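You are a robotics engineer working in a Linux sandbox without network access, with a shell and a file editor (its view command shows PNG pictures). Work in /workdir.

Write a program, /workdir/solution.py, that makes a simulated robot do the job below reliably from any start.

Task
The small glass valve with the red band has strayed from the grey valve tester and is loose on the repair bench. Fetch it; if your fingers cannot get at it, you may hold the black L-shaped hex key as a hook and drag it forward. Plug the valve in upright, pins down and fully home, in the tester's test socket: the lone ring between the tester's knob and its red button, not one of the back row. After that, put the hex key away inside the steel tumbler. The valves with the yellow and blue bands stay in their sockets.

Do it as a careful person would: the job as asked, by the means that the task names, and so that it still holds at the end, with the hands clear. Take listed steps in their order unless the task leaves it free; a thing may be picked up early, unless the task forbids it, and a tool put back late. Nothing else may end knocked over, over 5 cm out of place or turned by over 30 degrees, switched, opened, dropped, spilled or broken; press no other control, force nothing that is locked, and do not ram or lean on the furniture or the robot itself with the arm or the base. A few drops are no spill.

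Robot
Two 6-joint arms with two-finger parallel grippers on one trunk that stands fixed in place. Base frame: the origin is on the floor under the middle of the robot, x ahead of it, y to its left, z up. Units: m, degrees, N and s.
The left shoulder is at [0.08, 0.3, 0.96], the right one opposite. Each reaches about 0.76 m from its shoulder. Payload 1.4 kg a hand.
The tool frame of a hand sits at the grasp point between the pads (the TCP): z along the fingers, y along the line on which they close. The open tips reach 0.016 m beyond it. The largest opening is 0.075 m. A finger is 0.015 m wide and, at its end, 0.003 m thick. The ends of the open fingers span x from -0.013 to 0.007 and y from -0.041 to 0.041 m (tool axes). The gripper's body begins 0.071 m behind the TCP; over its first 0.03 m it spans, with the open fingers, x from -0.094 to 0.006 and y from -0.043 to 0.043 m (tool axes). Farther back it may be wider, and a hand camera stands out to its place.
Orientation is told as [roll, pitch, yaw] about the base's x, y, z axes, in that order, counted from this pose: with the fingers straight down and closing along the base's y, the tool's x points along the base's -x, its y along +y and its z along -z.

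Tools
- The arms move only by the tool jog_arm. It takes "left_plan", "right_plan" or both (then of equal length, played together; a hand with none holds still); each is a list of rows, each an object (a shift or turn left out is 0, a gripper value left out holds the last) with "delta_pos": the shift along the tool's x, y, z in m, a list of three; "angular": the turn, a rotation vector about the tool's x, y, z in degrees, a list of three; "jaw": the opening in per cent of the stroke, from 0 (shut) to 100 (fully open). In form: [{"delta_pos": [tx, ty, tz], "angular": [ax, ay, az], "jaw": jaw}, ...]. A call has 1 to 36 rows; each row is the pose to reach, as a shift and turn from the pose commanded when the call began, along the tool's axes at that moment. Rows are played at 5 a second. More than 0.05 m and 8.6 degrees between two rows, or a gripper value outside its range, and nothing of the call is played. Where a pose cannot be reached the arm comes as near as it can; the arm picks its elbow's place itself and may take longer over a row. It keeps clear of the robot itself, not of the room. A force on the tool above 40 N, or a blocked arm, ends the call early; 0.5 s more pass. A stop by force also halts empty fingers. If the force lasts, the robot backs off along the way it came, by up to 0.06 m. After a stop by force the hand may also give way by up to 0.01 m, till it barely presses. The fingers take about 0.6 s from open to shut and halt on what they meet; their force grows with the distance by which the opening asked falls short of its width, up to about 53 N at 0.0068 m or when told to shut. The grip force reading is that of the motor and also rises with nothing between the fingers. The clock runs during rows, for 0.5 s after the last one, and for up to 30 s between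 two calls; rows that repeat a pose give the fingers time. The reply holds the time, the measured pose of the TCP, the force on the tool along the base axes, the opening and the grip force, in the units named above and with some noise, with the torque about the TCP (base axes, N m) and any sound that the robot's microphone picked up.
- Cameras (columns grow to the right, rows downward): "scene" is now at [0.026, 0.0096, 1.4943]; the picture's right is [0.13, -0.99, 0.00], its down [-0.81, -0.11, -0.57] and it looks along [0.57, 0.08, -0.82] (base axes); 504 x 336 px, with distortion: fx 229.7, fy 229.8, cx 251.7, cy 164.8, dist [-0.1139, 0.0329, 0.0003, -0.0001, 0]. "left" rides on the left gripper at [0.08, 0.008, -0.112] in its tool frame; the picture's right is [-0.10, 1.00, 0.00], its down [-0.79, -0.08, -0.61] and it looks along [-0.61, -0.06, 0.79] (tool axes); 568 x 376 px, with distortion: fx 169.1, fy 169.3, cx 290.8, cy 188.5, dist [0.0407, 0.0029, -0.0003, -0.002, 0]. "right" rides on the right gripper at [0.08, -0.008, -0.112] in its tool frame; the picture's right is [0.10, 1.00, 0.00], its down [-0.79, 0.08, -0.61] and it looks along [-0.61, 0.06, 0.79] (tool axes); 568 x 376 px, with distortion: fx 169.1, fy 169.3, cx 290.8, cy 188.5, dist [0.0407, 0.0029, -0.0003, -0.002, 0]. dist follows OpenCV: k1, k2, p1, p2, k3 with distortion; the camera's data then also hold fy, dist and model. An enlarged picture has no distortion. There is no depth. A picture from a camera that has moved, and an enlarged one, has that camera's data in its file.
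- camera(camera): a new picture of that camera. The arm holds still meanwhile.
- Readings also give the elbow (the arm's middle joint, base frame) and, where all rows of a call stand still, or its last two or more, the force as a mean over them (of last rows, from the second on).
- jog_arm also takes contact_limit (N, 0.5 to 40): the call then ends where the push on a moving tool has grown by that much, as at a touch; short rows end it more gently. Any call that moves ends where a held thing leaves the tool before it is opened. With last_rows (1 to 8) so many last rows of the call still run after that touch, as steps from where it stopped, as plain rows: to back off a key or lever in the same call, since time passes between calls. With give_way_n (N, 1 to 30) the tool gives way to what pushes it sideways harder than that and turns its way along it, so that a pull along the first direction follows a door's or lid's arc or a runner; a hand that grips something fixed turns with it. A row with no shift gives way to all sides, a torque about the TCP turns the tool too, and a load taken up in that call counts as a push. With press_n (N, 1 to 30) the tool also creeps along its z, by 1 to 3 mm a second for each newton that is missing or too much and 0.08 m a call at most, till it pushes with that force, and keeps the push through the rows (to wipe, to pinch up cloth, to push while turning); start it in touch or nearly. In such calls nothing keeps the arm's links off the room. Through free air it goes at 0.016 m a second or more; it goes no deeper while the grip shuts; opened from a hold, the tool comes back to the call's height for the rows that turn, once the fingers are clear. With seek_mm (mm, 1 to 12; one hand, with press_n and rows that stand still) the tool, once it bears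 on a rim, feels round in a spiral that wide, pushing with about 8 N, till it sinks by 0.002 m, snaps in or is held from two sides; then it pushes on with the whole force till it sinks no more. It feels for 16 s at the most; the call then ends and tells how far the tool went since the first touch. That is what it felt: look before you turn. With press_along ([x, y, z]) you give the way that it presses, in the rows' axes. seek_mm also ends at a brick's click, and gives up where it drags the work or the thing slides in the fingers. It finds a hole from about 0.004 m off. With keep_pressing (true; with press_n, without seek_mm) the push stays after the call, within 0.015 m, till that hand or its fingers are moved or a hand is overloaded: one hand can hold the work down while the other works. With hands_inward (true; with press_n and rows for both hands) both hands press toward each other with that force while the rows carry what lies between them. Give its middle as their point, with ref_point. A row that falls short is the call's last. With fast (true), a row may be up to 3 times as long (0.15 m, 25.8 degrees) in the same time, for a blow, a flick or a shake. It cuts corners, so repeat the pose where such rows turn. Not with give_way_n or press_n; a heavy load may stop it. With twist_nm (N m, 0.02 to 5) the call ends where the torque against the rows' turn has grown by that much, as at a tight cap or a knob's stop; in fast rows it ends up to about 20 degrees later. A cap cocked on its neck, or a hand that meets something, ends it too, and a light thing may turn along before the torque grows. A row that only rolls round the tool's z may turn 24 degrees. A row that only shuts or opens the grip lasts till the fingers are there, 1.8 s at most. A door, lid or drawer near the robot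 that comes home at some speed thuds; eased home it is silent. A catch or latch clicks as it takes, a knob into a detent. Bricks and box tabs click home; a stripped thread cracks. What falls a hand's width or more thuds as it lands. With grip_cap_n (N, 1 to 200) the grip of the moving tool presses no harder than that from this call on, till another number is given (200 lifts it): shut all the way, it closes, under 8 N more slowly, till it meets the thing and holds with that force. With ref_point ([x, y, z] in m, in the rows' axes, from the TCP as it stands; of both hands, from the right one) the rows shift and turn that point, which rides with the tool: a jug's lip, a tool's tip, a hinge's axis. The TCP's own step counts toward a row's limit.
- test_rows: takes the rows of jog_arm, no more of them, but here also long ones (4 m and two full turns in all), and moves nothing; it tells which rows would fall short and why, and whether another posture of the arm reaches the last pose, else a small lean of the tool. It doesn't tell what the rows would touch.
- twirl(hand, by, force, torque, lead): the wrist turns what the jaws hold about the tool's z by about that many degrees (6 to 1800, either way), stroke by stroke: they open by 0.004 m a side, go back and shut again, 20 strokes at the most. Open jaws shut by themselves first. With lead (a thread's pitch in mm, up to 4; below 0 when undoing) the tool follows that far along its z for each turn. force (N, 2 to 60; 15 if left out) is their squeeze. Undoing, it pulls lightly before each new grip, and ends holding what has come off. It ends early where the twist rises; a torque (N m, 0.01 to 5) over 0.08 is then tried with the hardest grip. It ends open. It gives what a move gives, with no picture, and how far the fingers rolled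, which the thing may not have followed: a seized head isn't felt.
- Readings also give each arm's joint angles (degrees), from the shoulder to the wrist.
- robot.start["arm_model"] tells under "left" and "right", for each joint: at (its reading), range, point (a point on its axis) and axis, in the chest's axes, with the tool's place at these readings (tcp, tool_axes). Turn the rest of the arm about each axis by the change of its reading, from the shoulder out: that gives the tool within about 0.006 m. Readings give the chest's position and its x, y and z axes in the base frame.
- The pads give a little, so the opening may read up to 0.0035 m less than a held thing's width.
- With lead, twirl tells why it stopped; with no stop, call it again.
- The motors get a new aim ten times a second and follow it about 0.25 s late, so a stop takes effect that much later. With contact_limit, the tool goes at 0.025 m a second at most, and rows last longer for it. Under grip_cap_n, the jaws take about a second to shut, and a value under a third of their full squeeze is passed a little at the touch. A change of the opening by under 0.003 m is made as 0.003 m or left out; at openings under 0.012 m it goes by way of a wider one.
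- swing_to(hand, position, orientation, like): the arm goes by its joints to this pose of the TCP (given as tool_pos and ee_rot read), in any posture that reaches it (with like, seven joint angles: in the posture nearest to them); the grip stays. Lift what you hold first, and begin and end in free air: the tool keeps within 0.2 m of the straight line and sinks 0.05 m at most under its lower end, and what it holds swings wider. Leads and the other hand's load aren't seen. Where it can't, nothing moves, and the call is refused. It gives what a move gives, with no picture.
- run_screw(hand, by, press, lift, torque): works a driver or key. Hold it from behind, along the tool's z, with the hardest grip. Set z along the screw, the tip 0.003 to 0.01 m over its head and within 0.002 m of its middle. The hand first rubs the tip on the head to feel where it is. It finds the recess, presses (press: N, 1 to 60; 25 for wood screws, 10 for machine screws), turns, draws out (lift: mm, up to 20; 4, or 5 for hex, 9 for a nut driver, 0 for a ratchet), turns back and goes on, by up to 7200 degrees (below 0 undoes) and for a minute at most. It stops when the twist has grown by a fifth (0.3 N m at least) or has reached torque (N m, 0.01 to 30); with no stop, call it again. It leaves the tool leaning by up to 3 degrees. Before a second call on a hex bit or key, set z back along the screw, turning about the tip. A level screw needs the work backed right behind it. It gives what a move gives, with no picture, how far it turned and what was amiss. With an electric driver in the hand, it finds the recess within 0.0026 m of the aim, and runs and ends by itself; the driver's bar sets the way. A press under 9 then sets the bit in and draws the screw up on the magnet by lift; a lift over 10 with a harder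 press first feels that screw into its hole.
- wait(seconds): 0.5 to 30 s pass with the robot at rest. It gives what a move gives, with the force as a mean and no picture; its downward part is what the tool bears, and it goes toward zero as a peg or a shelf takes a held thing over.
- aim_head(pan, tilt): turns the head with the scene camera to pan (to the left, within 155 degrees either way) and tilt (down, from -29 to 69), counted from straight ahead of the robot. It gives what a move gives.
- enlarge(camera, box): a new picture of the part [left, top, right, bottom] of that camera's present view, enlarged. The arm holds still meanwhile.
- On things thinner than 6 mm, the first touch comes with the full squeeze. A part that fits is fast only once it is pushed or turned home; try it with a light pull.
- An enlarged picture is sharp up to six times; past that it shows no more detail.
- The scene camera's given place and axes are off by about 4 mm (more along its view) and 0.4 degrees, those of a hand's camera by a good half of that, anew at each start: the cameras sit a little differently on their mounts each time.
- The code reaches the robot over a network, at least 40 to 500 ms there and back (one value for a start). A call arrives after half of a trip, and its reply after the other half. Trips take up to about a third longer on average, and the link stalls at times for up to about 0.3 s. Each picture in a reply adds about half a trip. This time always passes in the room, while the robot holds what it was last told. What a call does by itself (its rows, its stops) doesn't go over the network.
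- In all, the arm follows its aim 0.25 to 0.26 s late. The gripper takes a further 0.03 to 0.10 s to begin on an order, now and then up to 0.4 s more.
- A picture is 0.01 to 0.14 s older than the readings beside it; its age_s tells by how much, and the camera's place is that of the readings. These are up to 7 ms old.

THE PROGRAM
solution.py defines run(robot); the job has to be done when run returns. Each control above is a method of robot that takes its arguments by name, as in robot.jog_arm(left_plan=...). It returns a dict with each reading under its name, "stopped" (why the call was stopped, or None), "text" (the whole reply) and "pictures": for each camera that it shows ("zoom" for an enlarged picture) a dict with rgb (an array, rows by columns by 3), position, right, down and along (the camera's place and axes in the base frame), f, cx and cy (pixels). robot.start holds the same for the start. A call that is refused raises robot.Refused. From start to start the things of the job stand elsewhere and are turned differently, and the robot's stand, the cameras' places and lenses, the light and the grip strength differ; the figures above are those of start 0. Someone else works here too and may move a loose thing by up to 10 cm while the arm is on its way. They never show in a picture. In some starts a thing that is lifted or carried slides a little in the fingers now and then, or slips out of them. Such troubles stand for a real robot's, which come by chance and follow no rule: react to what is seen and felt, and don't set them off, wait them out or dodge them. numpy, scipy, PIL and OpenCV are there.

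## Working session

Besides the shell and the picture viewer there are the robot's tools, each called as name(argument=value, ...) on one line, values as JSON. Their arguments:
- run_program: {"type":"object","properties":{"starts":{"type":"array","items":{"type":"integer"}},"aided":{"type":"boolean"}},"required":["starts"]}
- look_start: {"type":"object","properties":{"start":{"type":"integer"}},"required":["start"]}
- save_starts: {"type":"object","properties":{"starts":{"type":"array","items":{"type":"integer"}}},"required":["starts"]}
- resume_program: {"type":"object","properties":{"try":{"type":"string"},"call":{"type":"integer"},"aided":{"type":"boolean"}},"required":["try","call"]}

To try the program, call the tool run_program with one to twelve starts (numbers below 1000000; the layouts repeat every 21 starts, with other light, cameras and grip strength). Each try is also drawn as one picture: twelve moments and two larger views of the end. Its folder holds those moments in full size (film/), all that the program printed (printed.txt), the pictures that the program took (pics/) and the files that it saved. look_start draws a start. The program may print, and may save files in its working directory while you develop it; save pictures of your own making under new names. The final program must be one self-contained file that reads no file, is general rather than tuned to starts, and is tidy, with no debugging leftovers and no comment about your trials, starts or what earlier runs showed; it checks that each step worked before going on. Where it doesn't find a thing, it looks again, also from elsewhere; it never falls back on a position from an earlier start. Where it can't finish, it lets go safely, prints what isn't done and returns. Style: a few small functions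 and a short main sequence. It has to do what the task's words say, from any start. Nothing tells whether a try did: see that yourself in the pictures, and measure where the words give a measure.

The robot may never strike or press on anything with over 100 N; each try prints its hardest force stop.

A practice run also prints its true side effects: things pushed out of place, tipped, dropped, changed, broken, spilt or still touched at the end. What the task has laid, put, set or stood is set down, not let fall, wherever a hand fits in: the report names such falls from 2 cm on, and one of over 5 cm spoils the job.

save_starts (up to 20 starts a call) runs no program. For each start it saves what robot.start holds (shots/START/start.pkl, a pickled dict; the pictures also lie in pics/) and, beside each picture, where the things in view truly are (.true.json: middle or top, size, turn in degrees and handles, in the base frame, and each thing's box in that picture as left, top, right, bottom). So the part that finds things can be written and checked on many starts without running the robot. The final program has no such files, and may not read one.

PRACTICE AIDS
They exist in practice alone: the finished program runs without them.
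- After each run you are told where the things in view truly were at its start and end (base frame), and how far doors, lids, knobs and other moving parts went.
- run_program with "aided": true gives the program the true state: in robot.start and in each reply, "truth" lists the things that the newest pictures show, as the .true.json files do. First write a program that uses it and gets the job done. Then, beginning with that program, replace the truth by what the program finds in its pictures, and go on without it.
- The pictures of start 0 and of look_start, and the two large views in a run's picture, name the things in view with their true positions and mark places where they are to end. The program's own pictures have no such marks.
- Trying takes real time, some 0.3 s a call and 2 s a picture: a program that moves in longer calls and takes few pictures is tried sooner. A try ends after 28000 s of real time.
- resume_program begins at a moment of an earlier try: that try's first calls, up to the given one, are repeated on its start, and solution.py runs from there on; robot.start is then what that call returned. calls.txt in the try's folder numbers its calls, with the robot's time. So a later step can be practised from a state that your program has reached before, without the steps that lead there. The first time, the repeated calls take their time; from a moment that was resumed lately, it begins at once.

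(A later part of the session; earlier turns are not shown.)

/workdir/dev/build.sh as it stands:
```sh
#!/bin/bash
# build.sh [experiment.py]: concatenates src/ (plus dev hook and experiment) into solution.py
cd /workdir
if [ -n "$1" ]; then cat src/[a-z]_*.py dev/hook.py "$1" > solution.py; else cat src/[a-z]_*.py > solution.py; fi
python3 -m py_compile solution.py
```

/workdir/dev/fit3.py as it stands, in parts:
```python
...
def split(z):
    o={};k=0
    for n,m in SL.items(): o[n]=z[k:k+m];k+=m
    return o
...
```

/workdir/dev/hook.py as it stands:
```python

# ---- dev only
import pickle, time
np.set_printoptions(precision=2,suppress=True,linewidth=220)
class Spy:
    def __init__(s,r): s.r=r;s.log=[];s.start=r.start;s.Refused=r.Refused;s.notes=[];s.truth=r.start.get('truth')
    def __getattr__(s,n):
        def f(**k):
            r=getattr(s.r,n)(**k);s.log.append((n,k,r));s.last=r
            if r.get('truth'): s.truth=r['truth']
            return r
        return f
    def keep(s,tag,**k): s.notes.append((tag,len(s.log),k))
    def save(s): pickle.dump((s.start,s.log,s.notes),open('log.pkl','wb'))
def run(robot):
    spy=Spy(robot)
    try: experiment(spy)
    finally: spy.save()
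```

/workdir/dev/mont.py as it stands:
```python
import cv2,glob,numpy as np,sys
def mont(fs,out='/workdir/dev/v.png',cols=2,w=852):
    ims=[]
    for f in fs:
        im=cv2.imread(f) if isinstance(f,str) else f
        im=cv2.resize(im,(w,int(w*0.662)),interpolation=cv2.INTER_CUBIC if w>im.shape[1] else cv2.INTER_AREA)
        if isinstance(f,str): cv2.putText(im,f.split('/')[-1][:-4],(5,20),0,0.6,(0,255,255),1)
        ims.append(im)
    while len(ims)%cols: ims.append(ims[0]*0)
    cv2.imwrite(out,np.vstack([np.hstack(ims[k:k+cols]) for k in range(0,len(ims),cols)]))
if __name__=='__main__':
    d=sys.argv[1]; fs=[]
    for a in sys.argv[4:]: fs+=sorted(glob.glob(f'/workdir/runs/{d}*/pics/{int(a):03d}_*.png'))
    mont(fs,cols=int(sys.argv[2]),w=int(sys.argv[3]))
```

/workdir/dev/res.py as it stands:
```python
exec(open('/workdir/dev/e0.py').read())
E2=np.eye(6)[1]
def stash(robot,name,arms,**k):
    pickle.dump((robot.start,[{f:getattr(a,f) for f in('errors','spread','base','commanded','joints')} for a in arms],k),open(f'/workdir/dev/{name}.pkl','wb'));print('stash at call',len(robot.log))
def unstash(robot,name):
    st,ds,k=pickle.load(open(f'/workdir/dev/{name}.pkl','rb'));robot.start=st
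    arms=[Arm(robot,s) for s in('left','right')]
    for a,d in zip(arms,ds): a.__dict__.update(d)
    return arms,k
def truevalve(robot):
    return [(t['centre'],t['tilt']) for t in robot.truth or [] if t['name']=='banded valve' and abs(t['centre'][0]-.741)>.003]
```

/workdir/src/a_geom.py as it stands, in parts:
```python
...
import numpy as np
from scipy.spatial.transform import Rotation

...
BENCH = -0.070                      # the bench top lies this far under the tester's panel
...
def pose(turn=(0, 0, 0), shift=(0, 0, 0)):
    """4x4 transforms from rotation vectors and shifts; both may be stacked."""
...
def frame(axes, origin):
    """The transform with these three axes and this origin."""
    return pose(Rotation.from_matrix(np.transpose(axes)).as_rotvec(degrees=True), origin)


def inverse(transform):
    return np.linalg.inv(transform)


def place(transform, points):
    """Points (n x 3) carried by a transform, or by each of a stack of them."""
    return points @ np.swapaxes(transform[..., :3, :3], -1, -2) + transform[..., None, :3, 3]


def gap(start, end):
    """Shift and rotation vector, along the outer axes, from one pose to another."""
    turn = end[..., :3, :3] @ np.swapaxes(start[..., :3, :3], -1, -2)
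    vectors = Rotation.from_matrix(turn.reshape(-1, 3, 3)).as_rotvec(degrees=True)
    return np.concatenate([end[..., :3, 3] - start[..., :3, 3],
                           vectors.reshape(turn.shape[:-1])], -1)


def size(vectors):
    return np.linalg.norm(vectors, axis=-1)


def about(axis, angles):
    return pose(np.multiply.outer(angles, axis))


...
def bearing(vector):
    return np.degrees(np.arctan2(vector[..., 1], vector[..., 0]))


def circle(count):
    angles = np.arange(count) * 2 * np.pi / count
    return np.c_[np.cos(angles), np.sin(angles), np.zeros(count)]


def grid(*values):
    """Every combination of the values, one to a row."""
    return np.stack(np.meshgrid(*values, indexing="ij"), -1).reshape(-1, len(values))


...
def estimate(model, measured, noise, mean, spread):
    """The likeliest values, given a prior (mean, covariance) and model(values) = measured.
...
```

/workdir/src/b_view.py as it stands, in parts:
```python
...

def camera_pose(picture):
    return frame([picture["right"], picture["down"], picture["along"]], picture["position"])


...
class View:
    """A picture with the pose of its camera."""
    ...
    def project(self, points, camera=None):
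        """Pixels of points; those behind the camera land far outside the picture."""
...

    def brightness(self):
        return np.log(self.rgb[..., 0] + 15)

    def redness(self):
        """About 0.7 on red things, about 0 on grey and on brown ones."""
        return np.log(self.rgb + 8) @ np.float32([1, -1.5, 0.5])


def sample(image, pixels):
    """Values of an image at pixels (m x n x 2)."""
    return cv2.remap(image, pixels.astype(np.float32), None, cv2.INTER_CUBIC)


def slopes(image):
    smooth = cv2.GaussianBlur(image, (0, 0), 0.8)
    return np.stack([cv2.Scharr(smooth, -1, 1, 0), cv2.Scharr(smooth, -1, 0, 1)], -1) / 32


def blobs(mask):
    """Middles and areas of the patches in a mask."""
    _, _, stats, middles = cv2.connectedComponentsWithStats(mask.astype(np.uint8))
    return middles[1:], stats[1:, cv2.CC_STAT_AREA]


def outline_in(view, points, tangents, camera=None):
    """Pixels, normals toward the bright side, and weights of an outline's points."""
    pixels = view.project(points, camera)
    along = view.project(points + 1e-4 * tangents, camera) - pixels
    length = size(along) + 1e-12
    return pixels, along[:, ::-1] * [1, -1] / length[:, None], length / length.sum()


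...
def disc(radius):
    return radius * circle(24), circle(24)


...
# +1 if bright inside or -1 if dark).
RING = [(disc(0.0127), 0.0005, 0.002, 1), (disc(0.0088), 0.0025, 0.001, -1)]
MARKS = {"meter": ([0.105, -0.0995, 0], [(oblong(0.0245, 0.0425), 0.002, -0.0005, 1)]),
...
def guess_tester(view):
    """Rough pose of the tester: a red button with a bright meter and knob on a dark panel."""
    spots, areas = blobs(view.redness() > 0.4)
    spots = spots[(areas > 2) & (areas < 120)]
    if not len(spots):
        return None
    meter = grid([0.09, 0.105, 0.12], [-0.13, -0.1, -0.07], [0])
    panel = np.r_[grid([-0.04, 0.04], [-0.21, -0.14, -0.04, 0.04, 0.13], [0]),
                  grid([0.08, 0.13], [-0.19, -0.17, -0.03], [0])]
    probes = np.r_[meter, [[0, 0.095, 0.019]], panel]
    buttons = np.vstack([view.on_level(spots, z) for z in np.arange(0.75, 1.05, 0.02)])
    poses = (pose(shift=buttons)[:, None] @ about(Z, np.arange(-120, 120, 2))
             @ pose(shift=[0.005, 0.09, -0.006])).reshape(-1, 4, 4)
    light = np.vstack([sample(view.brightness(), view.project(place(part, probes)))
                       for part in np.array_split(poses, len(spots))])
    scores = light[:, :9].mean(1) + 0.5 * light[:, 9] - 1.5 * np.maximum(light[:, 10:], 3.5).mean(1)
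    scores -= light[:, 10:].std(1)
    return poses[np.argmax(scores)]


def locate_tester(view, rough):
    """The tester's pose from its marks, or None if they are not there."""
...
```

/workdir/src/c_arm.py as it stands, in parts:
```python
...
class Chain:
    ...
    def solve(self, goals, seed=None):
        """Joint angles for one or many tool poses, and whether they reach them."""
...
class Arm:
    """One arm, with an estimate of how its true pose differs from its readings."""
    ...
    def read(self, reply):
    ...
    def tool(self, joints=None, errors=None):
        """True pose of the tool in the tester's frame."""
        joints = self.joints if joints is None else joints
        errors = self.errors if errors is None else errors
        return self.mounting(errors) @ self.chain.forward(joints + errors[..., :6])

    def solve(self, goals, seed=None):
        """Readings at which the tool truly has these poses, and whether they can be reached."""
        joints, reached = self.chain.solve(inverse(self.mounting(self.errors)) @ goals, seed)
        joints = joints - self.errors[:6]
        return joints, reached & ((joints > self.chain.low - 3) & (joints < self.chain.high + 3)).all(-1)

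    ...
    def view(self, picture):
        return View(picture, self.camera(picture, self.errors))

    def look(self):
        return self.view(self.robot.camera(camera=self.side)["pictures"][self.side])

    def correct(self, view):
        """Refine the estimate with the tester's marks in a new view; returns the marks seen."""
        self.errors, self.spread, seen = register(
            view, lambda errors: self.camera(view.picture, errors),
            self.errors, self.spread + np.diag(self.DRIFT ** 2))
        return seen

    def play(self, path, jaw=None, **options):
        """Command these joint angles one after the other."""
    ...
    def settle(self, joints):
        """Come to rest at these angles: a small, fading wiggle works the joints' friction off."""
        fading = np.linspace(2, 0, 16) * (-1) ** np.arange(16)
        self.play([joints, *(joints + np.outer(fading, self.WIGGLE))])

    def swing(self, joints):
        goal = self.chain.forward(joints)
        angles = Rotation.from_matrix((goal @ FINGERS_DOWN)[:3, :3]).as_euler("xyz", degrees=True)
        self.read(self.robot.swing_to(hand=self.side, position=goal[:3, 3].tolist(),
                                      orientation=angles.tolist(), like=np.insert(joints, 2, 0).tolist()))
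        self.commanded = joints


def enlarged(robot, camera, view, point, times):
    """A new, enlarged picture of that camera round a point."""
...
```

resume_program(try="runs/011_start1", call=49, aided=true)

```text
start 1: the program ran to its end; ended at 92 s after 30 calls; force stops 0; side effects: valve red is still touched; picture: runs/012_start1/film.png
truly, at the start (base frame, m): banded valve middle [0.7, 0.32, 0.853], turned 0.0 degrees; valve tester test socket middle [0.626, 0.06, 0.892], turned -90.0 degrees; hex key middle [0.53, 0.216, 0.822], turned 105.0 degrees; steel tumbler middle [0.527, -0.068, 0.864], turned -15.0 degrees; heater voltage knob middle [0.626, 0.155, 0.899], turned to 0.0 degrees (shut 0.0, open 120.0); valve tester power switch middle [0.626, -0.14, 0.896], turned to -7.0 degrees (shut -7.0, open 7.0); shorts test button middle [0.621, -0.085, 0.894], slid to -0.0 (shut 0.0, open 0.003); crimping lever middle [0.599, -0.55, 1.007], turned to -50.0 degrees (shut -50.0, open 3.0); emission test button middle [0.621, -0.03, 0.894], slid to -0.0 (shut 0.0, open 0.003); small parts drawer middle [0.636, 0.5, 0.716], slid to 0.0 (shut 0.0, open 0.3); banded valve middle [0.741, 0.13, 0.918], turned -90.0 degrees; waxing sponge middle [0.536, -0.67, 0.836]; banded valve middle [0.741, 0.08, 0.918], turned -90.0 degrees; soldering iron middle [0.781, 0.53, 0.863], turned -90.0 degrees; string drawer middle [0.636, 0.0, 0.716], slid to 0.0 (shut 0.0, open 0.3); soldering iron stand middle [0.756, 0.53, 0.846], turned -90.0 degrees
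truly, at the end (base frame, m): banded valve middle [0.625, 0.061, 0.918], turned -28.0 degrees; valve tester test socket middle [0.626, 0.06, 0.892], turned -90.0 degrees; hex key middle [0.53, 0.216, 0.822], turned 105.0 degrees; steel tumbler middle [0.527, -0.068, 0.864], turned -15.0 degrees; heater voltage knob middle [0.626, 0.155, 0.899], turned to 0.0 degrees (shut 0.0, open 120.0); emission test button middle [0.621, -0.03, 0.894], slid to -0.0 (shut 0.0, open 0.003); banded valve middle [0.741, 0.08, 0.918], turned -90.0 degrees; banded valve middle [0.741, 0.13, 0.918], turned -90.0 degrees; shorts test button middle [0.621, -0.085, 0.894], slid to -0.0 (shut 0.0, open 0.003); valve tester power switch middle [0.626, -0.14, 0.896], turned to -7.0 degrees (shut -7.0, open 7.0); string drawer middle [0.636, 0.0, 0.716], slid to 0.0 (shut 0.0, open 0.3); pickup winder crank middle [0.548, -0.37, 0.895], turned to 0.0 degrees (shut 0.0, open 360.0); current limit knob middle [0.897, 0.04, 0.948], turned to 135.0 degrees (shut 0.0, open 270.0); supply voltage knob middle [0.897, 0.11, 0.944], turned to 0.0 degrees (shut 0.0, open 210.0); supply power switch middle [0.9, 0.185, 0.952], turned to -7.0 degrees (shut -7.0, open 7.0); dummy load switch middle [0.9, -0.135, 0.952], turned to -7.0 degrees (shut -7.0, open 7.0)
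truly, parts that move: heater voltage knob turns from 0 (shut) to 120 (open) degrees: 0 at the start, 0 to 0 on the way, 0 at the end; valve tester power switch turns from -7 (shut) to 7 (open) degrees: -7 at the start, -7 to -7 on the way, -7 at the end; shorts test button slides from 0 (shut) to 3 (open) mm: -0 at the start, -0 to -0 on the way, -0 at the end; crimping lever turns from -50 (shut) to 3 (open) degrees: -50 at the start, -50 to -50 on the way, -50 at the end; emission test button slides from 0 (shut) to 3 (open) mm: -0 at the start, -0 to -0 on the way, -0 at the end; small parts drawer slides from 0 (shut) to 300 (open) mm: 0 at the start, 0 to 0 on the way, 0 at the end; string drawer slides from 0 (shut) to 300 (open) mm: 0 at the start, 0 to 0 on the way, 0 at the end; current limit knob turns from 0 (shut) to 270 (open) degrees: 135 at the start, 135 to 135 on the way, 135 at the end
52.7 0.02
h foot [-0.98 -0.33  8.35] ax [ 0.03 -0.18] lag [-0.13 -0.28 -0.09 -0.12 -0.19  0.01] F [10.8 -4.4  3.1] [0.04, 0.07, -0.02] None None [([0.625, 0.062, 0.933], 0)]
press foot [ 0.75 -1.89 -5.06] ax [-0.68  0.22] lag [-0.19  0.48 -4.91  4.74 -0.12 -0.03] F [ 1.5 -0.8  4.9] [0.1, 0.1, -0.02] None None [([0.626, 0.06, 0.921], 0)]
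 
press foot [  1.73  -3.24 -13.16] ax [-2.36  0.87] lag [ -0.33   2.48 -11.27  10.9   -0.32  -0.14] F [-9.   3.5 21.3] [0.43, 0.78, 0.01] None snap [([0.625, 0.06, 0.918], 2)]

heard: snap 
swing foot [ 0.16 -2.24 -7.91] ax [-2.36  0.87] lag [ 0.04  0.67 -0.   -0.67  0.03  0.03] F [-3.5  0.8  0.2] [0.09, 0.14, -0.02] None None [([0.625, 0.06, 0.918], 1)]
(1, 4) foot [  0.2   -2.41 -10.18] ax [-2.07  0.76] lag [-0.    3.53  0.48 -0.31  0.07  0.07] F [-9.   4.4  5.5] [0.05, 0.09, 0.03] None None 
(2, 4) foot [ 0.31 -1.55 -8.61] ax [-3.14  1.32] lag [0.12 1.16 1.3  2.44 0.19 0.08] F [ 4.7 -1.5  4.7] [0.1, 0.12, 0.03] None None 
(3, 4) foot [-0.1  -2.14 -7.29] ax [-2.26  0.84] lag [ 0.02 -0.03  0.25  3.68  0.09  0.08] F [ 5.6 -1.8  0.8] [-0.04, 0.01, -0.03] None None 
(3, -4) foot [ 1.19 -2.09 -6.66] ax [-2.63  1.  ] lag [ 0.07  0.14 -0.12 -3.72  0.05  0.04] F [ 2.2 -0.6  2.3] [0.08, 0.2, 0.01] None None 
(3, 8) foot [-0.93 -2.37 -7.32] ax [-1.81  0.64] lag [-0.04 -0.49  1.31  6.57  0.04  0.04] F [ 7.4 -2.9 -0.6] [-0.1, -0.15, -0.05] None None 
(3, -8) foot [ 1.65 -2.48 -6.47] ax [-2.7   0.85] lag [-0.03 -0.04  0.24 -7.9  -0.22 -0.02] F [-2.2  1.5  1.7] [0.15, 0.29, 0.03] None None 
(4, 5) foot [ 1.47  1.33 -7.04] ax [-3.24 -0.87] lag [-0.52  0.2  -0.25  0.15  2.2  -0.29] F [-0.7  0.  -0.3] [-0.08, 0.06, -0.1] None None 
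(4, -5) foot [-0.58 -4.9  -6.95] ax [-1.92  2.53] lag [ 0.49  0.24 -0.38  0.43 -2.66  0.13] F [1.2 1.3 1.5] [0.09, -0.06, 0.09] None None 
(0, 2) foot [-0.95 -5.42 -6.78] ax [-3.05 -0.41] lag [ 1.07  0.06  0.09 -0.04 -1.8   0.19] F [2.1 2.2 0.7] [-0.03, 0.04, -0.05] None None 
(0, -2) foot [ 1.74  1.49 -7.41] ax [-2.14  1.64] lag [-1.29  0.16 -0.24  0.19  0.97 -0.13] F [-0.7 -2.2  0.2] [0.09, 0.02, 0.0] None None 
end foot [ 0.65 -1.89 -6.86] ax [-2.28  1.56] lag [ 0.31  0.18 -0.2   0.23  0.77 -0.13] F [ 5.6 -1.7  0.3] [0.0, 0.1, 0.07] None None [([0.625, 0.061, 0.918], 1)]
```

```bash
cd /workdir
cat > dev/e5.py <<'E'
exec(open('/workdir/dev/res.py').read())
def experiment(robot):
    (a,R),k=unstash(robot,'hover1');held=k['held'];rv=R.view(k['rv'])
    def foot(t,look=False):
        F=a.tool()@held;r=robot.last
        if look: enlarged(robot,'right',rv,[0,0,.02],6)
        print(t,'%.0f'%r['t'],'foot',F[:3,3]*1e3,'ax',np.degrees(F[:2,2]),'F',a.force,a.stopped,r.get('heard'),truevalve(robot) if look else '')
    a.play([a.commanded]*3,jaw=0,grip_cap_n=200)
    h=bearing((a.tool()@held)[:3,0])
    for seek,off in((0,(2,0)),(0,(0,-3)),(0,(-2.5,0)),(4,(0,0)),(4,(3,0)),(4,(0,-4)),(5,(-3,2))):
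        T=pose(h*Z,[off[0]/1e3,off[1]/1e3-.001,.010])@inverse(held)
        q=a.solve(T)[0];a.swing(q-.4*E2);a.settle(q-.4*E2);foot(f'== {seek} {off}',1)
        down=(inverse(a.tool())[:3,:3]@-Z).tolist()
        a.play([a.commanded]*15,press_n=20 if seek else 6,press_along=down,**({'seek_mm':seek} if seek else {}));t=robot.last['text'];foot('press',1);print('   ',t.split('head pan')[1][20:].strip(),t.split('t:')[0])
        a.swing(a.joints)
        if seek:
            up=(inverse(a.tool())[:3,:3]@Z).tolist();a.play([a.commanded]*6,press_n=22,press_along=up);foot('pull');a.swing(a.joints)
        a.play([a.commanded-2*E2,a.commanded-3*E2])
E
dev/build.sh dev/e5.py
```

```text
(no output)
```

resume_program(try="runs/011_start1", call=49, aided=true)

```text
start 1: the program ran to its end; ended at 177 s after 58 calls; force stops 0; side effects: valve red is still touched; picture: runs/013_start1/film.png
truly, at the start (base frame, m): banded valve middle [0.7, 0.32, 0.853], turned 0.0 degrees; valve tester test socket middle [0.626, 0.06, 0.892], turned -90.0 degrees; hex key middle [0.53, 0.216, 0.822], turned 105.0 degrees; steel tumbler middle [0.527, -0.068, 0.864], turned -15.0 degrees; heater voltage knob middle [0.626, 0.155, 0.899], turned to 0.0 degrees (shut 0.0, open 120.0); valve tester power switch middle [0.626, -0.14, 0.896], turned to -7.0 degrees (shut -7.0, open 7.0); shorts test button middle [0.621, -0.085, 0.894], slid to -0.0 (shut 0.0, open 0.003); crimping lever middle [0.599, -0.55, 1.007], turned to -50.0 degrees (shut -50.0, open 3.0); emission test button middle [0.621, -0.03, 0.894], slid to -0.0 (shut 0.0, open 0.003); small parts drawer middle [0.636, 0.5, 0.716], slid to 0.0 (shut 0.0, open 0.3); banded valve middle [0.741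, 0.13, 0.918], turned -90.0 degrees; waxing sponge middle [0.536, -0.67, 0.836]; banded valve middle [0.741, 0.08, 0.918], turned -90.0 degrees; soldering iron middle [0.781, 0.53, 0.863], turned -90.0 degrees; string drawer middle [0.636, 0.0, 0.716], slid to 0.0 (shut 0.0, open 0.3); soldering iron stand middle [0.756, 0.53, 0.846], turned -90.0 degrees
truly, at the end (base frame, m): banded valve middle [0.627, 0.06, 0.92], turned -27.0 degrees; valve tester test socket middle [0.626, 0.06, 0.892], turned -90.0 degrees; hex key middle [0.53, 0.216, 0.822], turned 105.0 degrees; steel tumbler middle [0.527, -0.068, 0.864], turned -15.0 degrees; emission test button middle [0.621, -0.03, 0.894], slid to -0.0 (shut 0.0, open 0.003); heater voltage knob middle [0.626, 0.155, 0.899], turned to 0.0 degrees (shut 0.0, open 120.0); banded valve middle [0.741, 0.08, 0.918], turned -90.0 degrees; banded valve middle [0.741, 0.13, 0.918], turned -90.0 degrees; shorts test button middle [0.621, -0.085, 0.894], slid to -0.0 (shut 0.0, open 0.003); valve tester power switch middle [0.626, -0.14, 0.896], turned to -7.0 degrees (shut -7.0, open 7.0); string drawer middle [0.636, 0.0, 0.716], slid to 0.0 (shut 0.0, open 0.3); turns counter reset button middle [0.608, -0.34, 0.944], slid to -0.0 (shut 0.0, open 0.003); pickup winder crank middle [0.548, -0.37, 0.895], turned to 0.0 degrees (shut 0.0, open 360.0); current limit knob middle [0.897, 0.04, 0.948], turned to 135.0 degrees (shut 0.0, open 270.0); supply voltage knob middle [0.897, 0.11, 0.944], turned to 0.0 degrees (shut 0.0, open 210.0); supply power switch middle [0.9, 0.185, 0.952], turned to -7.0 degrees (shut -7.0, open 7.0)
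truly, parts that move: heater voltage knob turns from 0 (shut) to 120 (open) degrees: 0 at the start, 0 to 0 on the way, 0 at the end; valve tester power switch turns from -7 (shut) to 7 (open) degrees: -7 at the start, -7 to -7 on the way, -7 at the end; shorts test button slides from 0 (shut) to 3 (open) mm: -0 at the start, -0 to -0 on the way, -0 at the end; crimping lever turns from -50 (shut) to 3 (open) degrees: -50 at the start, -50 to -50 on the way, -50 at the end; emission test button slides from 0 (shut) to 3 (open) mm: -0 at the start, -0 to -0 on the way, -0 at the end; small parts drawer slides from 0 (shut) to 300 (open) mm: 0 at the start, 0 to 0 on the way, 0 at the end; string drawer slides from 0 (shut) to 300 (open) mm: 0 at the start, 0 to 0 on the way, 0 at the end; turns counter reset button slides from 0 (shut) to 3 (open) mm: -0 at the start, -0 to -0 on the way, -0 at the end
== 0 (2, 0) 54 foot [ 0.92 -1.22 11.12] ax [ 0.18 -0.08] F [-1.6  0.7 -0.3] None None [([0.626, 0.061, 0.936], 0)]
press 58 foot [ 1.01 -2.17 -1.13] ax [-0.31  0.3 ] F [ 5.6 -2.   6.7] None None [([0.626, 0.06, 0.925], 1)]
     
== 0 (0, -3) 64 foot [-1.15 -3.73 12.46] ax [-0.11  0.03] F [-2.2  0.5 -1.1] None None [([0.624, 0.059, 0.937], 0)]
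press 68 foot [ 2.77 -6.21 -8.14] ax [-1.06  0.36] F [ 7.  -2.3  7.7] None None [([0.628, 0.057, 0.918], 1)]
     
== 0 (-2.5, 0) 75 foot [-3.73 -0.54  8.79] ax [0.23 0.05] F [ 4.7 -2.4  0.6] None None [([0.622, 0.061, 0.933], 0)]
press 78 foot [-0.23 -1.97 -7.89] ax [-0.96  0.33] F [ 5.3 -3.6  5.6] None snap [([0.625, 0.06, 0.918], 2)]
    heard: snap 
== 4 (0, 0) 85 foot [-0.04 -0.45 -4.28] ax [ 0.78 -0.19] F [ 8.5 -3.7 -2.3] None None [([0.626, 0.06, 0.919], 0)]
press 104 foot [  0.05  -4.36 -10.47] ax [-0.88 -0.22] F [-6.4  2.2 11.4] None None [([0.626, 0.06, 0.918], 1)]
     
pull 107 foot [-0.31 -2.01 -1.74] ax [ 0.55 -0.94] F [ -8.6   4.1 -10.7] None None 
== 4 (3, 0) 113 foot [ 2.51 -0.71 12.23] ax [-0.18  0.1 ] F [-1.5  1.  -0.7] None pop [([0.627, 0.061, 0.937], 0)]
press 125 foot [  0.79  -1.91 -11.  ] ax [ 1.07 -0.05] F [-10.2   4.3   8.4] None snap [([0.627, 0.06, 0.918], 2)]
    heard: snap 
pull 128 foot [ 1.35 -1.36 -3.71] ax [ 2.35 -0.61] F [ -7.8   3.2 -12. ] None None 
== 4 (0, -4) 134 foot [ 0.63 -2.44 -4.08] ax [ 0.71 -0.59] F [ 6.2 -2.9 -2.9] None None [([0.627, 0.059, 0.919], 2)]
press 154 foot [ -0.3   -4.57 -10.66] ax [-1.67  0.02] F [-10.1   4.5   7.4] None None [([0.626, 0.06, 0.918], 1)]
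     
pull 157 foot [-1.35 -1.77 15.43] ax [-1.17 -0.35] F [-9.6  4.  -4. ] None pop 
== 5 (-3, 2) 163 foot [-3.67  1.14 11.9 ] ax [-0.02 -0.05] F [ 0.2 -0.7  0.9] None None [([0.622, 0.063, 0.937], 1)]
press 172 foot [  0.2   -2.52 -11.16] ax [ 1.18 -0.27] F [-10.3   3.8   7.9] None snap [([0.627, 0.06, 0.918], 1)]
    heard: snap 
pull 175 foot [ 0.83 -1.95 -2.3 ] ax [ 2.28 -0.76] F [ 1.9 -0.7 -9.3] None None
```

```bash
cd /workdir
cd src; python3 - <<'E'
s=open('b_view.py').read()
a=s.index('    def brightness');b=s.index('def sample(')
s=s[:a]+'''    def brightness(self):
        return np.log(self.rgb[..., 0] + 15)

    def redness(self):
        """About 0.7 on red things, about 0 on grey and on brown ones."""
        return np.log(self.rgb + 8) @ RED

    def at(self, image, points):
        """Values of an image of this view where it shows these points; nan where it doesn't."""
        pixels = self.project(points.reshape(-1, 3))
        return map_coordinates(image, pixels.T[::-1], order=1, cval=np.nan).reshape(points.shape[:-1])


'''+s[b:]
s=s.replace("def camera_pose(","RED = np.float32([1, -1.5, 0.5])\n\n\ndef camera_pose(")
a=s.index('    light = np.vstack([sample');b=s.index('    return poses[np.argmax(scores)]')
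s=s[:a]+'''    light = view.at(view.brightness(), place(poses, probes))
    scores = light[:, :9].mean(1) + 0.5 * light[:, 9] - 1.5 * np.maximum(light[:, 10:], 3.5).mean(1)
    scores = np.nan_to_num(scores - light[:, 10:].std(1), nan=-99)
'''+s[b:]
open('b_view.py','w').write(s)
s=open('a_geom.py').read()
s=s.replace("from scipy.spatial","from scipy.ndimage import map_coordinates\nfrom scipy.spatial")
open('a_geom.py','w').write(s)
E
cat > d_find.py <<'E'
# ---------------------------------------------------------------- finding the loose things

VALVE_RADIUS, BAND = 0.0105, (0.0100, 0.0165)       # the band's edges, from the pins' tips up


def band_outline(eye):
    """The red band's outline as seen from a point, in the valve's frame: z runs from the
    pins' tips to the top."""
    edge = np.degrees(np.arccos(min(1, VALVE_RADIUS / size(eye[:2]))))
    arc = about(Z, bearing(eye) + edge * np.linspace(-0.8, 0.8, 12))[:, :3, 0]
    sides = about(Z, bearing(eye) + edge * np.repeat([1, -1], 5))[:, :3, 0]
    heights = np.tile(np.linspace(*BAND, 7)[1:-1], 2)
    points = np.r_[VALVE_RADIUS * arc + BAND[0] * Z, VALVE_RADIUS * arc + BAND[1] * Z,
                   VALVE_RADIUS * sides + np.outer(heights, Z)]
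    return points, np.r_[np.cross(Z, arc), np.cross(arc, Z), np.outer(np.repeat([1, -1], 5), Z)]


def trace_band(view, start, doubt):
    """Fit the valve's pose to the red band's edges. doubt: how far the band may be turned about,
    and shifted along, the axes of start. Returns the pose and the share of edges that fit."""
    slope = slopes(view.rgb @ RED)
    middle = pose(shift=np.mean(BAND) * Z)
    radius = VALVE_RADIUS * view.lens[0, 0] / size((start @ middle)[:3, 3] - view.eye)

    def valve(values):
        return start @ middle @ pose(values[..., :3], values[..., 3:]) @ inverse(middle)

    values = np.zeros(6)
    for reach in np.maximum(radius * np.array([0.5, 0.3, 0.15, 0.08, 0.04]), 1.2):
        at = valve(values)
        points, tangents = band_outline(place(inverse(at), view.eye[None])[0])
        pixels, normals, _ = outline_in(view, place(at, points), tangents @ at[:3, :3].T)
        steps = np.linspace(-reach, reach, 41)
        found = sample(slope, pixels[:, None] + steps[:, None] * normals[:, None])
        across = (found * normals[:, None]).sum(-1)
        peak, offsets = across.max(1), steps[across.argmax(1)]
        good = (peak > max(1, 0.4 * np.percentile(peak, 70))) & (np.abs(offsets) < reach)
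        if good.sum() < 8:
            return at, 0
        values, _, _ = estimate(
            lambda values: (view.project(place(valve(values), points)) * normals).sum(-1)[..., good],
            ((pixels * normals).sum(-1) + offsets)[good],
            0.3 + 0.3 * np.abs(offsets[good] - np.median(offsets[good])), np.zeros(6), np.diag(doubt) ** 2)
    return valve(values), good.mean()


E
cd ..; cat > dev/dl.py <<'E'
import sys,pickle,json,glob,time,os
sys.path.insert(0,'/workdir/dev')
for f in sorted(glob.glob('/workdir/src/[a-z]_*.py')): exec(open(f).read())
from mont import mont
np.set_printoptions(precision=2,suppress=True,linewidth=200)
def dots(v,sets,k=1,gain=1,crop=None):
    im=np.clip(255*(v.rgb[...,::-1]/255*gain)**.7,0,255).astype(np.uint8);im=cv2.resize(im,None,fx=k,fy=k,interpolation=cv2.INTER_CUBIC)
    for P,c in sets:
        for u in (v.project(P)+.5)*k-.5: cv2.circle(im,tuple((np.clip(u,-1e4,1e4)*8).astype(int).tolist()),8,c,-1,cv2.LINE_AA,3)
    if crop is not None:
        u=(v.project(crop[0])[0]*k).astype(int);w=crop[1];h=int(w*.662);im=cv2.copyMakeBorder(im,w,w,w,w,0);u=np.clip(u,0,np.array(im.shape[1::-1])-2*w)+w;im=im[u[1]-h:u[1]+h,u[0]-w:u[0]+w]
    return im
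E
cat > dev/t3.py <<'E'
exec(open('/workdir/dev/dl.py').read())
st,log,_=pickle.load(open('runs/010_start1/log.pkl','rb'));_,ds,k=pickle.load(open('dev/hover1.pkl','rb'))
class Rb: start=st
a=Arm(Rb,'left');a.__dict__.update(ds[0]);ims=[]
for i,(n,kw,r) in enumerate(log):
    if 'left_tool_pos' in r: a.read(r)
    if n=='enlarge' and kw['camera']=='left' and i>33:
        v=a.view(r['pictures']['zoom']);S=a.tool()@k['held']
        for bh in (.0055,.006,.0065,.007):
            BAND=(.0133-bh/2,.0133+bh/2)
            V,sh=trace_band(v,S,[8,8,1e-3,.004,.004,.004]);print(i,bh,sh,gap(np.eye(4),inverse(S)@V)*[1e3,1e3,1e3,1,1,1],(inverse(a.tool())@V)[:3,3]*1e3)
        BAND=(.01,.0165);V,sh=trace_band(v,S,[8,8,1e-3,.004,.004,.004])
        P,_=band_outline(place(inverse(V),v.eye[None])[0])
        ex=np.r_[circle(24)*.006,circle(24)*.0105+.05*Z,[[0,0,.066]],circle(24)*.0095+.008*Z]
        ims.append(dots(v,[(place(V,P),(0,255,0)),(place(V,ex),(255,255,0))],2,2,(V[:3,3]+.025*Z*(i!=35),330)))
mont(ims,cols=3,w=660)
E
python3 dev/t3.py
```

```text
34 0.0055 0.6176470588235294 [-9.08  1.55  2.78  2.06  7.88 -0.  ] [28.34  1.81 21.98]
34 0.006 0.8529411764705882 [-7.44  1.26  2.69  1.33  4.47  0.  ] [27.13  1.47 23.09]
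34 0.0065 0.9705882352941176 [-6.35  1.05  3.12  0.54  0.59 -0.  ] [26.01  1.22 23.44]
34 0.007 0.8823529411764706 [-4.66  1.07  3.39  0.57 -3.53  0.  ] [24.54  1.19 24.29]
35 0.0055 0.6470588235294118 [-22.08   3.09  10.3    2.65   4.16   0.  ] [33.57  3.8   7.96]
35 0.006 0.7647058823529411 [-9.62  1.52  3.99  1.17  3.74 -0.  ] [27.98  1.8  20.7 ]
35 0.0065 0.9117647058823529 [-6.23  1.11  3.07  0.53  0.64 -0.  ] [25.96  1.28 23.55]
35 0.007 0.9705882352941176 [-4.98  1.01  3.5   0.38 -3.34  0.  ] [24.72  1.13 24.  ]
42 0.0055 0.5882352941176471 [-22.86   3.9   10.72   2.95   4.05  -0.  ] [33.89  4.63  7.16]
42 0.006 0.6470588235294118 [-16.23   3.11   7.91   2.24   2.    -0.  ] [30.57  3.62 13.52]
42 0.0065 0.6764705882352942 [-8.16  1.98  4.13  0.72  0.65 -0.  ] [26.75  2.21 21.53]
42 0.007 0.7058823529411765 [-0.94  1.03  0.68 -0.48 -0.22 -0.  ] [23.39  1.02 28.75]
```

View /workdir/dev/v.png

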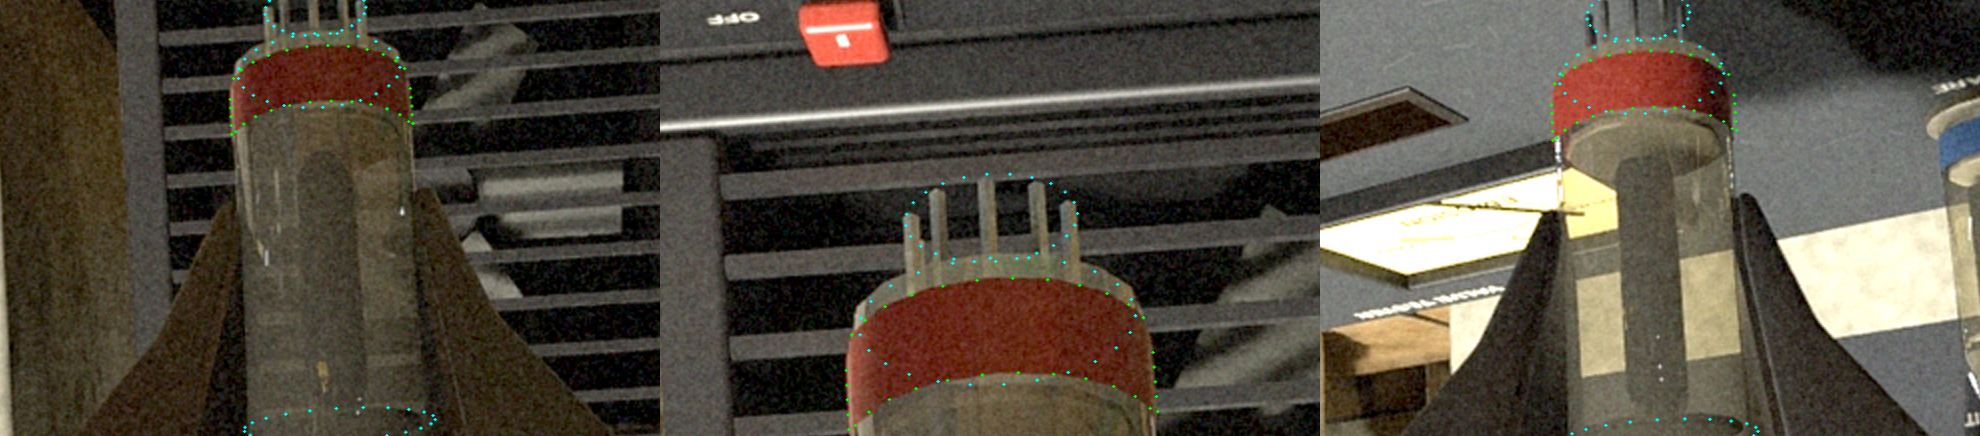

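```bash
cd /workdir; cat > dev/t4.py <<'E'
exec(open('/workdir/dev/dl.py').read())
st,ds,k=pickle.load(open('dev/hover1.pkl','rb'));_,log,_=pickle.load(open('runs/013_start1/log.pkl','rb'))
class Rb: start=st
a=Arm(Rb,'right');a.__dict__.update(ds[1]);ims=[]
Z_=[(r['pictures']['zoom'],[t['centre'] for t in r['truth'] if t['name']=='banded valve' and t['centre'][0]<.7][0]) for n,kw,r in log if n=='enlarge']
print(a.correct(a.view(k['rv'])),a.correct(a.view(Z_[0][0])))
def prof(v,im,P,d,s): return np.nanmean(v.at(im,P[:,None]+s[:,None]*d[:,None]),0)
for p,c in Z_[:2]+Z_[4:7]:
    v=a.view(p);c=np.array(c)-[.626,.06,.89]-.033*Z;im=v.rgb@RED
    e=v.eye-c;e[2]=0;e/=size(e);l=np.cross(Z,e)
    s=np.linspace(-.02,.02,801);f=prof(v,im,c+np.outer([.012,.013,.014,.015],Z),np.tile(l,(4,1)),s);h=f>np.percentile(f,70)/2;w=s[h][[0,-1]]
    s2=np.linspace(0,.03,601);f=prof(v,im,c+.0105*e+np.outer(w.mean()+np.array([-.001,0,.001]),l),np.tile(Z,(3,1)),s2);h=f>np.percentile(f,90)/2
    print(c*1e3,'dist %.3f'%size(v.eye-c),'width',np.diff(w)*1e3,'mid',w.mean()*1e3,'z',s2[h][[0,-1]]*1e3)
    ims.append(dots(v,[(circle(36)*.0127+.002*Z,(0,255,0)),(c+circle(36)*.0105+.01*Z,(255,255,0))],3,1.5,(c,300)))
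mont(ims[:3],cols=3,w=600)
E
python3 dev/t4.py
```

```text
['meter', 'button', 'knob'] ['socket']
[ 0.  1. 13.] dist 0.381 width [21.3] mid 0.10000000000000113 z [ 9.7 16.7]
[0. 0. 2.] dist 0.384 width [22.3] mid 0.400000000000001 z [ 9.75 16.75]
[-4.  1. 10.] dist 0.381 width [21.8] mid -0.4499999999999999 z [ 9.9 16.9]
[-1.  0. -5.] dist 0.386 width [22.55] mid 0.6250000000000023 z [10.   16.95]
[ 0.  0. -4.] dist 0.387 width [22.1] mid -0.5499999999999984 z [ 9.6 16.6]
```

View /workdir/dev/v.png

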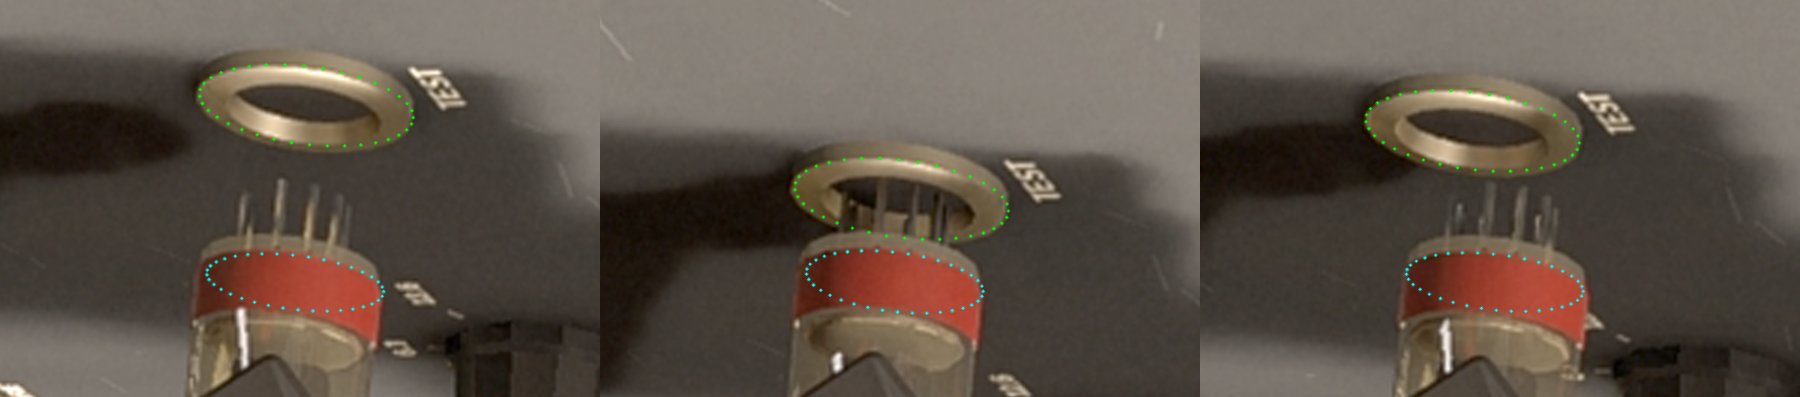

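```bash
cd /workdir/src; python3 - <<'E'
s=open('b_view.py').read()
s=s.replace('''def slopes(image):
    smooth = cv2.GaussianBlur(image, (0, 0), 0.8)''','''def slopes(image, blur=0.8):
    smooth = cv2.GaussianBlur(image, (0, 0), blur)''')
s=s.replace("RING = [(disc(0.0127), 0.0005, 0.002, 1), (disc(0.0088), 0.0025, 0.001, -1)]","RING = [(disc(0.0129), 0.0005, 0.002, 1), (disc(0.009), 0.0025, 0.001, -1)]")
open('b_view.py','w').write(s)
E
cat > d_find.py <<'E'
# ---------------------------------------------------------------- finding the loose things
# The valve's frame has its origin at the pins' tips and z toward its top. The key's frame has
# its origin in the bend, z along the long arm and the short arm along y.

VALVE_RADIUS, BAND = 0.0107, np.array([0.0098, 0.0168])
KEY_LONG, KEY_SHORT, KEY_HALF = 0.092, 0.033, 0.0025
TUMBLER_RADIUS, TUMBLER_RIM, TUMBLER_FLOOR = 0.0375, BENCH + 0.087, BENCH + 0.005
WORK_AREA = np.array([[-0.19, -0.45], [0.19, 0.55]])


def lying(position, heading, flip=0):
    """Pose of a thing whose z lies level toward a heading; its x points down unless flipped."""
    return pose(shift=position) @ about(Z, heading) @ about(Y, 90) @ about(Z, flip)


def in_work_area(points):
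    return ((points[..., :2] > WORK_AREA[0]) & (points[..., :2] < WORK_AREA[1])).all(-1)


def on_tester(points, margin=0.0):
    return (np.abs(points[..., :2] - [0.05, -0.04]) < np.array([0.11, 0.2]) + margin).all(-1)


def bench_cells(height, step):
    cells = grid(*(np.arange(low, high, step) for low, high in WORK_AREA.T), [height])
    return cells[~on_tester(cells)]


def band_outline(eye):
    """The red band's outline as seen from a point, in the valve's frame."""
    edge = np.degrees(np.arccos(min(1, VALVE_RADIUS / size(eye[:2]))))
    arc = about(Z, bearing(eye) + edge * np.linspace(-0.8, 0.8, 10))[:, :3, 0]
    sides = about(Z, bearing(eye) + edge * np.repeat([1, -1], 6))[:, :3, 0]
    heights = np.r_[np.repeat(BAND, 10), np.tile(np.linspace(*BAND, 10)[2:-2], 2)]
    tangents = np.r_[np.cross(Z, arc), np.cross(arc, Z), np.outer(np.repeat([1, -1], 6), Z)]
    return VALVE_RADIUS * np.r_[arc, arc, sides] + np.outer(heights, Z), tangents


def trace_band(view, start, doubt):
    """Fit the valve's pose to the red band's edges. doubt: how far the band may be turned about,
    and shifted along, the axes of start. Returns the pose and the share of edges that fit."""
    middle = pose(shift=BAND.mean() * Z)
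    radius = VALVE_RADIUS * view.lens[0, 0] / size((start @ middle)[:3, 3] - view.eye)
    slope, values = slopes(view.rgb @ RED, max(0.8, radius / 30)), np.zeros(6)

    def valve(values):
        return start @ middle @ pose(values[..., :3], values[..., 3:]) @ inverse(middle)

    for reach in np.maximum(radius * np.array([0.4, 0.3, 0.2, 0.12, 0.08, 0.05]), 1.5):
        at = valve(values)
        points, tangents = band_outline(place(inverse(at), view.eye[None])[0])
        pixels, normals, _ = outline_in(view, place(at, points), tangents @ at[:3, :3].T)
        steps = np.linspace(-reach, reach, 41)
        found = sample(slope, pixels[:, None] + steps[:, None] * normals[:, None])
        across = (found * normals[:, None]).sum(-1)
        peak, offsets = across.max(1), steps[across.argmax(1)]
        good = (peak > max(0.8, 0.2 * np.percentile(peak, 70))) & (np.abs(offsets) < reach)
        if good.sum() < 8:
            return at, 0
        values, _, _ = estimate(
            lambda values: (view.project(place(valve(values), points)) * normals).sum(-1)[..., good],
            ((pixels * normals).sum(-1) + offsets)[good], 0.3 + 0.2 * np.abs(offsets[good]),
            np.zeros(6), np.diag(doubt) ** 2)
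    return valve(values), (good & (np.abs(offsets) < 0.5 + radius / 25)).mean()


def red_spots(view):
    """Middles and areas of the red patches."""
    strength = cv2.GaussianBlur(view.rgb @ RED, (0, 0), 0.8)
    spots, areas = blobs((cv2.GaussianBlur(view.redness(), (0, 0), 1) > 0.4) & (strength > 8))
    return spots[areas > 8], areas[areas > 8]


def key_score(view, light, keys):
    """How much darker than their surroundings both arms of these keys look."""
    arms = [np.outer(np.linspace(0.008, KEY_LONG - 0.004, 12), Z), np.outer(np.linspace(0.008, KEY_SHORT - 0.003, 4), Y)]
    scores = []
    for line, across in zip(arms, (Y, Z)):
        probes = np.r_[line, line + 0.008 * across, line - 0.008 * across]
        middle, one, other = np.split(view.at(light, place(keys, probes)), 3, -1)
        scores.append(np.clip(np.minimum(one, other) - middle, -0.1, 0.7).mean(-1))
    ends = np.array([(KEY_LONG - 0.003) * Z, (KEY_LONG + 0.006) * Z])
    inside, beyond = np.moveaxis(view.at(light, place(keys, ends)), -1, 0)
    return np.nan_to_num(np.minimum(*scores) + 0.3 * scores[0] + 0.15 * np.clip(beyond - inside, -0.7, 0.7))


def polish(score, best, turns, steps):
    """Nudge a pose along the bench, and about the vertical, toward a higher score."""
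    for turn, step in zip(turns, steps):
        nudges = grid(*[np.arange(-3, 4) * step] * 2, np.unique(np.arange(-2, 3) * turn))
        here = best[:3, 3]
        poses = pose(nudges[:, 2:] * Z, here + nudges * [1, 1, 0]) @ pose(shift=-here) @ best
        scores = score(poses)
        best = poses[np.argmax(scores)]
    return best, scores.max()


def spot_key(view):
    """The key as a thin dark L on the bench, with a score."""
    light, cells = cv2.GaussianBlur(view.brightness(), (0, 0), 0.7), bench_cells(BENCH + KEY_HALF, 0.003)
    around = view.at(light, cells[:, None] + 0.009 * circle(8))
    ridge = np.nan_to_num(np.minimum(around[:, :4], around[:, 4:]).max(1) - view.at(light, cells))
    cells = cells[np.argsort(-ridge)[:min(600, 1 + (ridge > 0.2).sum())]]
    headings, flips = grid(np.arange(0, 360, 6), [0, 180]).T
    keys = (lying(cells[:, None], headings, flips) @ pose(shift=-0.012 * Z)).reshape(-1, 4, 4)
    rough = keys[np.argsort(-key_score(view, light, keys))[:4]]
    return max((polish(lambda keys: key_score(view, light, keys), key, (2, 0.7), (0.0015, 0.0005))
                for key in rough), key=lambda found: found[1])


def spot_tumbler(view):
    """The tumbler as a shiny ring round a dark inside, with a score."""
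    light = cv2.GaussianBlur(view.brightness(), (0, 0), 0.7)
    probes = np.vstack([radius * circle(20) for radius in (0.029, 0.035, 0.041)])

    def score(poses):
        inside, rim, outside = np.split(view.at(light, place(poses, probes)), 3, -1)
        steps = np.clip(rim - inside, -0.3, 0.6) + 0.5 * np.clip(rim - outside, -0.1, 0.4)
        return np.nan_to_num(steps).mean(-1)

    poses = pose(shift=bench_cells(TUMBLER_RIM, 0.003))
    return polish(score, poses[np.argmax(score(poses))], (0, 0), (0.001, 0.0003))


E
cd ..; python3 dev/t3.py | grep -v "0.0055\|0.006 "; cat > dev/t5.py <<'E'
exec(open('/workdir/dev/dl.py').read())
for s in sorted(int(x) for x in os.listdir('/workdir/shots')):
    st=pickle.load(open(f'/workdir/shots/{s}/start.pkl','rb'));p=st['pictures']['scene']
    v=View(p,camera_pose(p));g=guess_tester(v);T=locate_tester(v,g);T=g if T is None else T
    tr={x['name']:x for x in json.load(open(f'/workdir/shots/{s}/pics/000_scene.true.json'))['things']}
    v=View(p,inverse(T)@camera_pose(p));t=time.time();K,ks=spot_key(v);t1=time.time();U,us=spot_tumbler(v)
    kc=place(T@K,np.array([[0,.015,.046]]))[0];uc=(T@U)[:3,3]
    print(s,'key %.2f'%ks,'hex key' in tr and (kc-tr['hex key']['centre'])*1e3,'tum %.2f'%us,'steel tumbler' in tr and (uc-tr['steel tumbler']['centre']-.043*Z)*1e3,'%.1f %.1f'%(t1-t,time.time()-t1))
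E
python3 dev/t5.py
```

```text
0 key 0.36 [ -29.99 -584.4    14.5 ] tum 0.46 [-4.89  4.53 14.  ] 0.4 0.2
1 key 0.37 [-3.93 -1.69  8.95] tum 0.50 [-11.72   1.42   8.45] 0.4 0.2
3 key 0.48 [-17.2   -9.73  14.5 ] tum 0.44 [-24.98   1.24  14.  ] 0.5 0.2
4 key 0.67 [-305.03 -141.66  134.5 ] tum 0.28 [-858.68  148.26  134.  ] 0.4 0.2
5 key 0.49 [ -67.25 -575.64    5.74] tum 0.53 [-15.03   1.3    5.24] 0.5 0.2
6 key 0.34 [-51.18 275.19  14.5 ] tum 0.42 [-17.42  -9.71  14.  ] 0.4 0.2
7 key 0.35 [   9.07 -548.46    3.14] tum 0.56 [-3.52  7.47  2.64] 0.4 0.2
8 key 0.29 [-112.73 -739.88   14.5 ] tum 0.46 [-17.33  14.47  14.  ] 0.4 0.2
9 key 0.51 [-1.25 13.3   5.52] tum 0.52 [-8.17 11.49  5.02] 0.4 0.2
10 key 0.35 [49.62 20.91  5.84] tum 0.31 [  60.87 -117.33    5.34] 0.4 0.2
11 key 0.47 [-2.42 -2.96 14.5 ] tum 0.31 [ 64.3  664.21  14.  ] 0.4 0.2
12 key 0.70 [ 0.21 -6.11  1.92] tum 0.46 [-2.28  4.93  1.42] 0.4 0.2
13 key 0.61 [-7.68 -8.63  1.09] tum 0.54 [-10.06  -7.63   0.59] 0.4 0.2
14 key 0.47 [ -79.23 -703.59    1.44] tum 0.58 [-3.36  1.88  0.94] 0.4 0.2
15 key 0.35 [  38.63 -516.61   14.5 ] tum 0.42 [-13.35   3.37  14.  ] 0.4 0.2
16 key 0.44 [ -69.57 -591.24    5.9 ] tum 0.53 [-6.62  5.27  5.4 ] 0.4 0.2
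17 key 0.36 [ -73.52 -774.62    3.09] tum 0.44 [-11.29  -1.39   2.59] 0.4 0.2
18 key 0.28 [-105.78 -520.12   14.5 ] tum 0.42 [-17.5    3.01  14.  ] 0.4 0.2
19 key 0.38 [-4.52 -4.47 14.5 ] tum 0.30 [ 52.61 661.51  14.  ] 0.4 0.2
20 key 0.72 [-9.76  7.32  2.95] tum 0.55 [-14.12   8.66   2.45] 0.4 0.2
21 key 0.51 [ -37.86 -586.99   14.5 ] tum 0.42 [-16.34  -0.52  14.  ] 0.4 0.2
44 key 0.61 [-0.08 -5.5   9.78] tum 0.45 [-8.05 -4.69  8.28] 0.4 0.2Traceback (most recent call last):
  File "/workdir/dev/t3.py", line 11, in <module>
    V,sh=trace_band(v,S,[8,8,1e-3,.004,.004,.004]);print(i,bh,sh,gap(np.eye(4),inverse(S)@V)*[1e3,1e3,1e3,1,1,1],(inverse(a.tool())@V)[:3,3]*1e3)
         ~~~~~~~~~~^^^^^^^^^^^^^^^^^^^^^^^^^^^^^^^
  File "<string>", line 42, in trace_band
AttributeError: 'tuple' object has no attribute 'mean'
```

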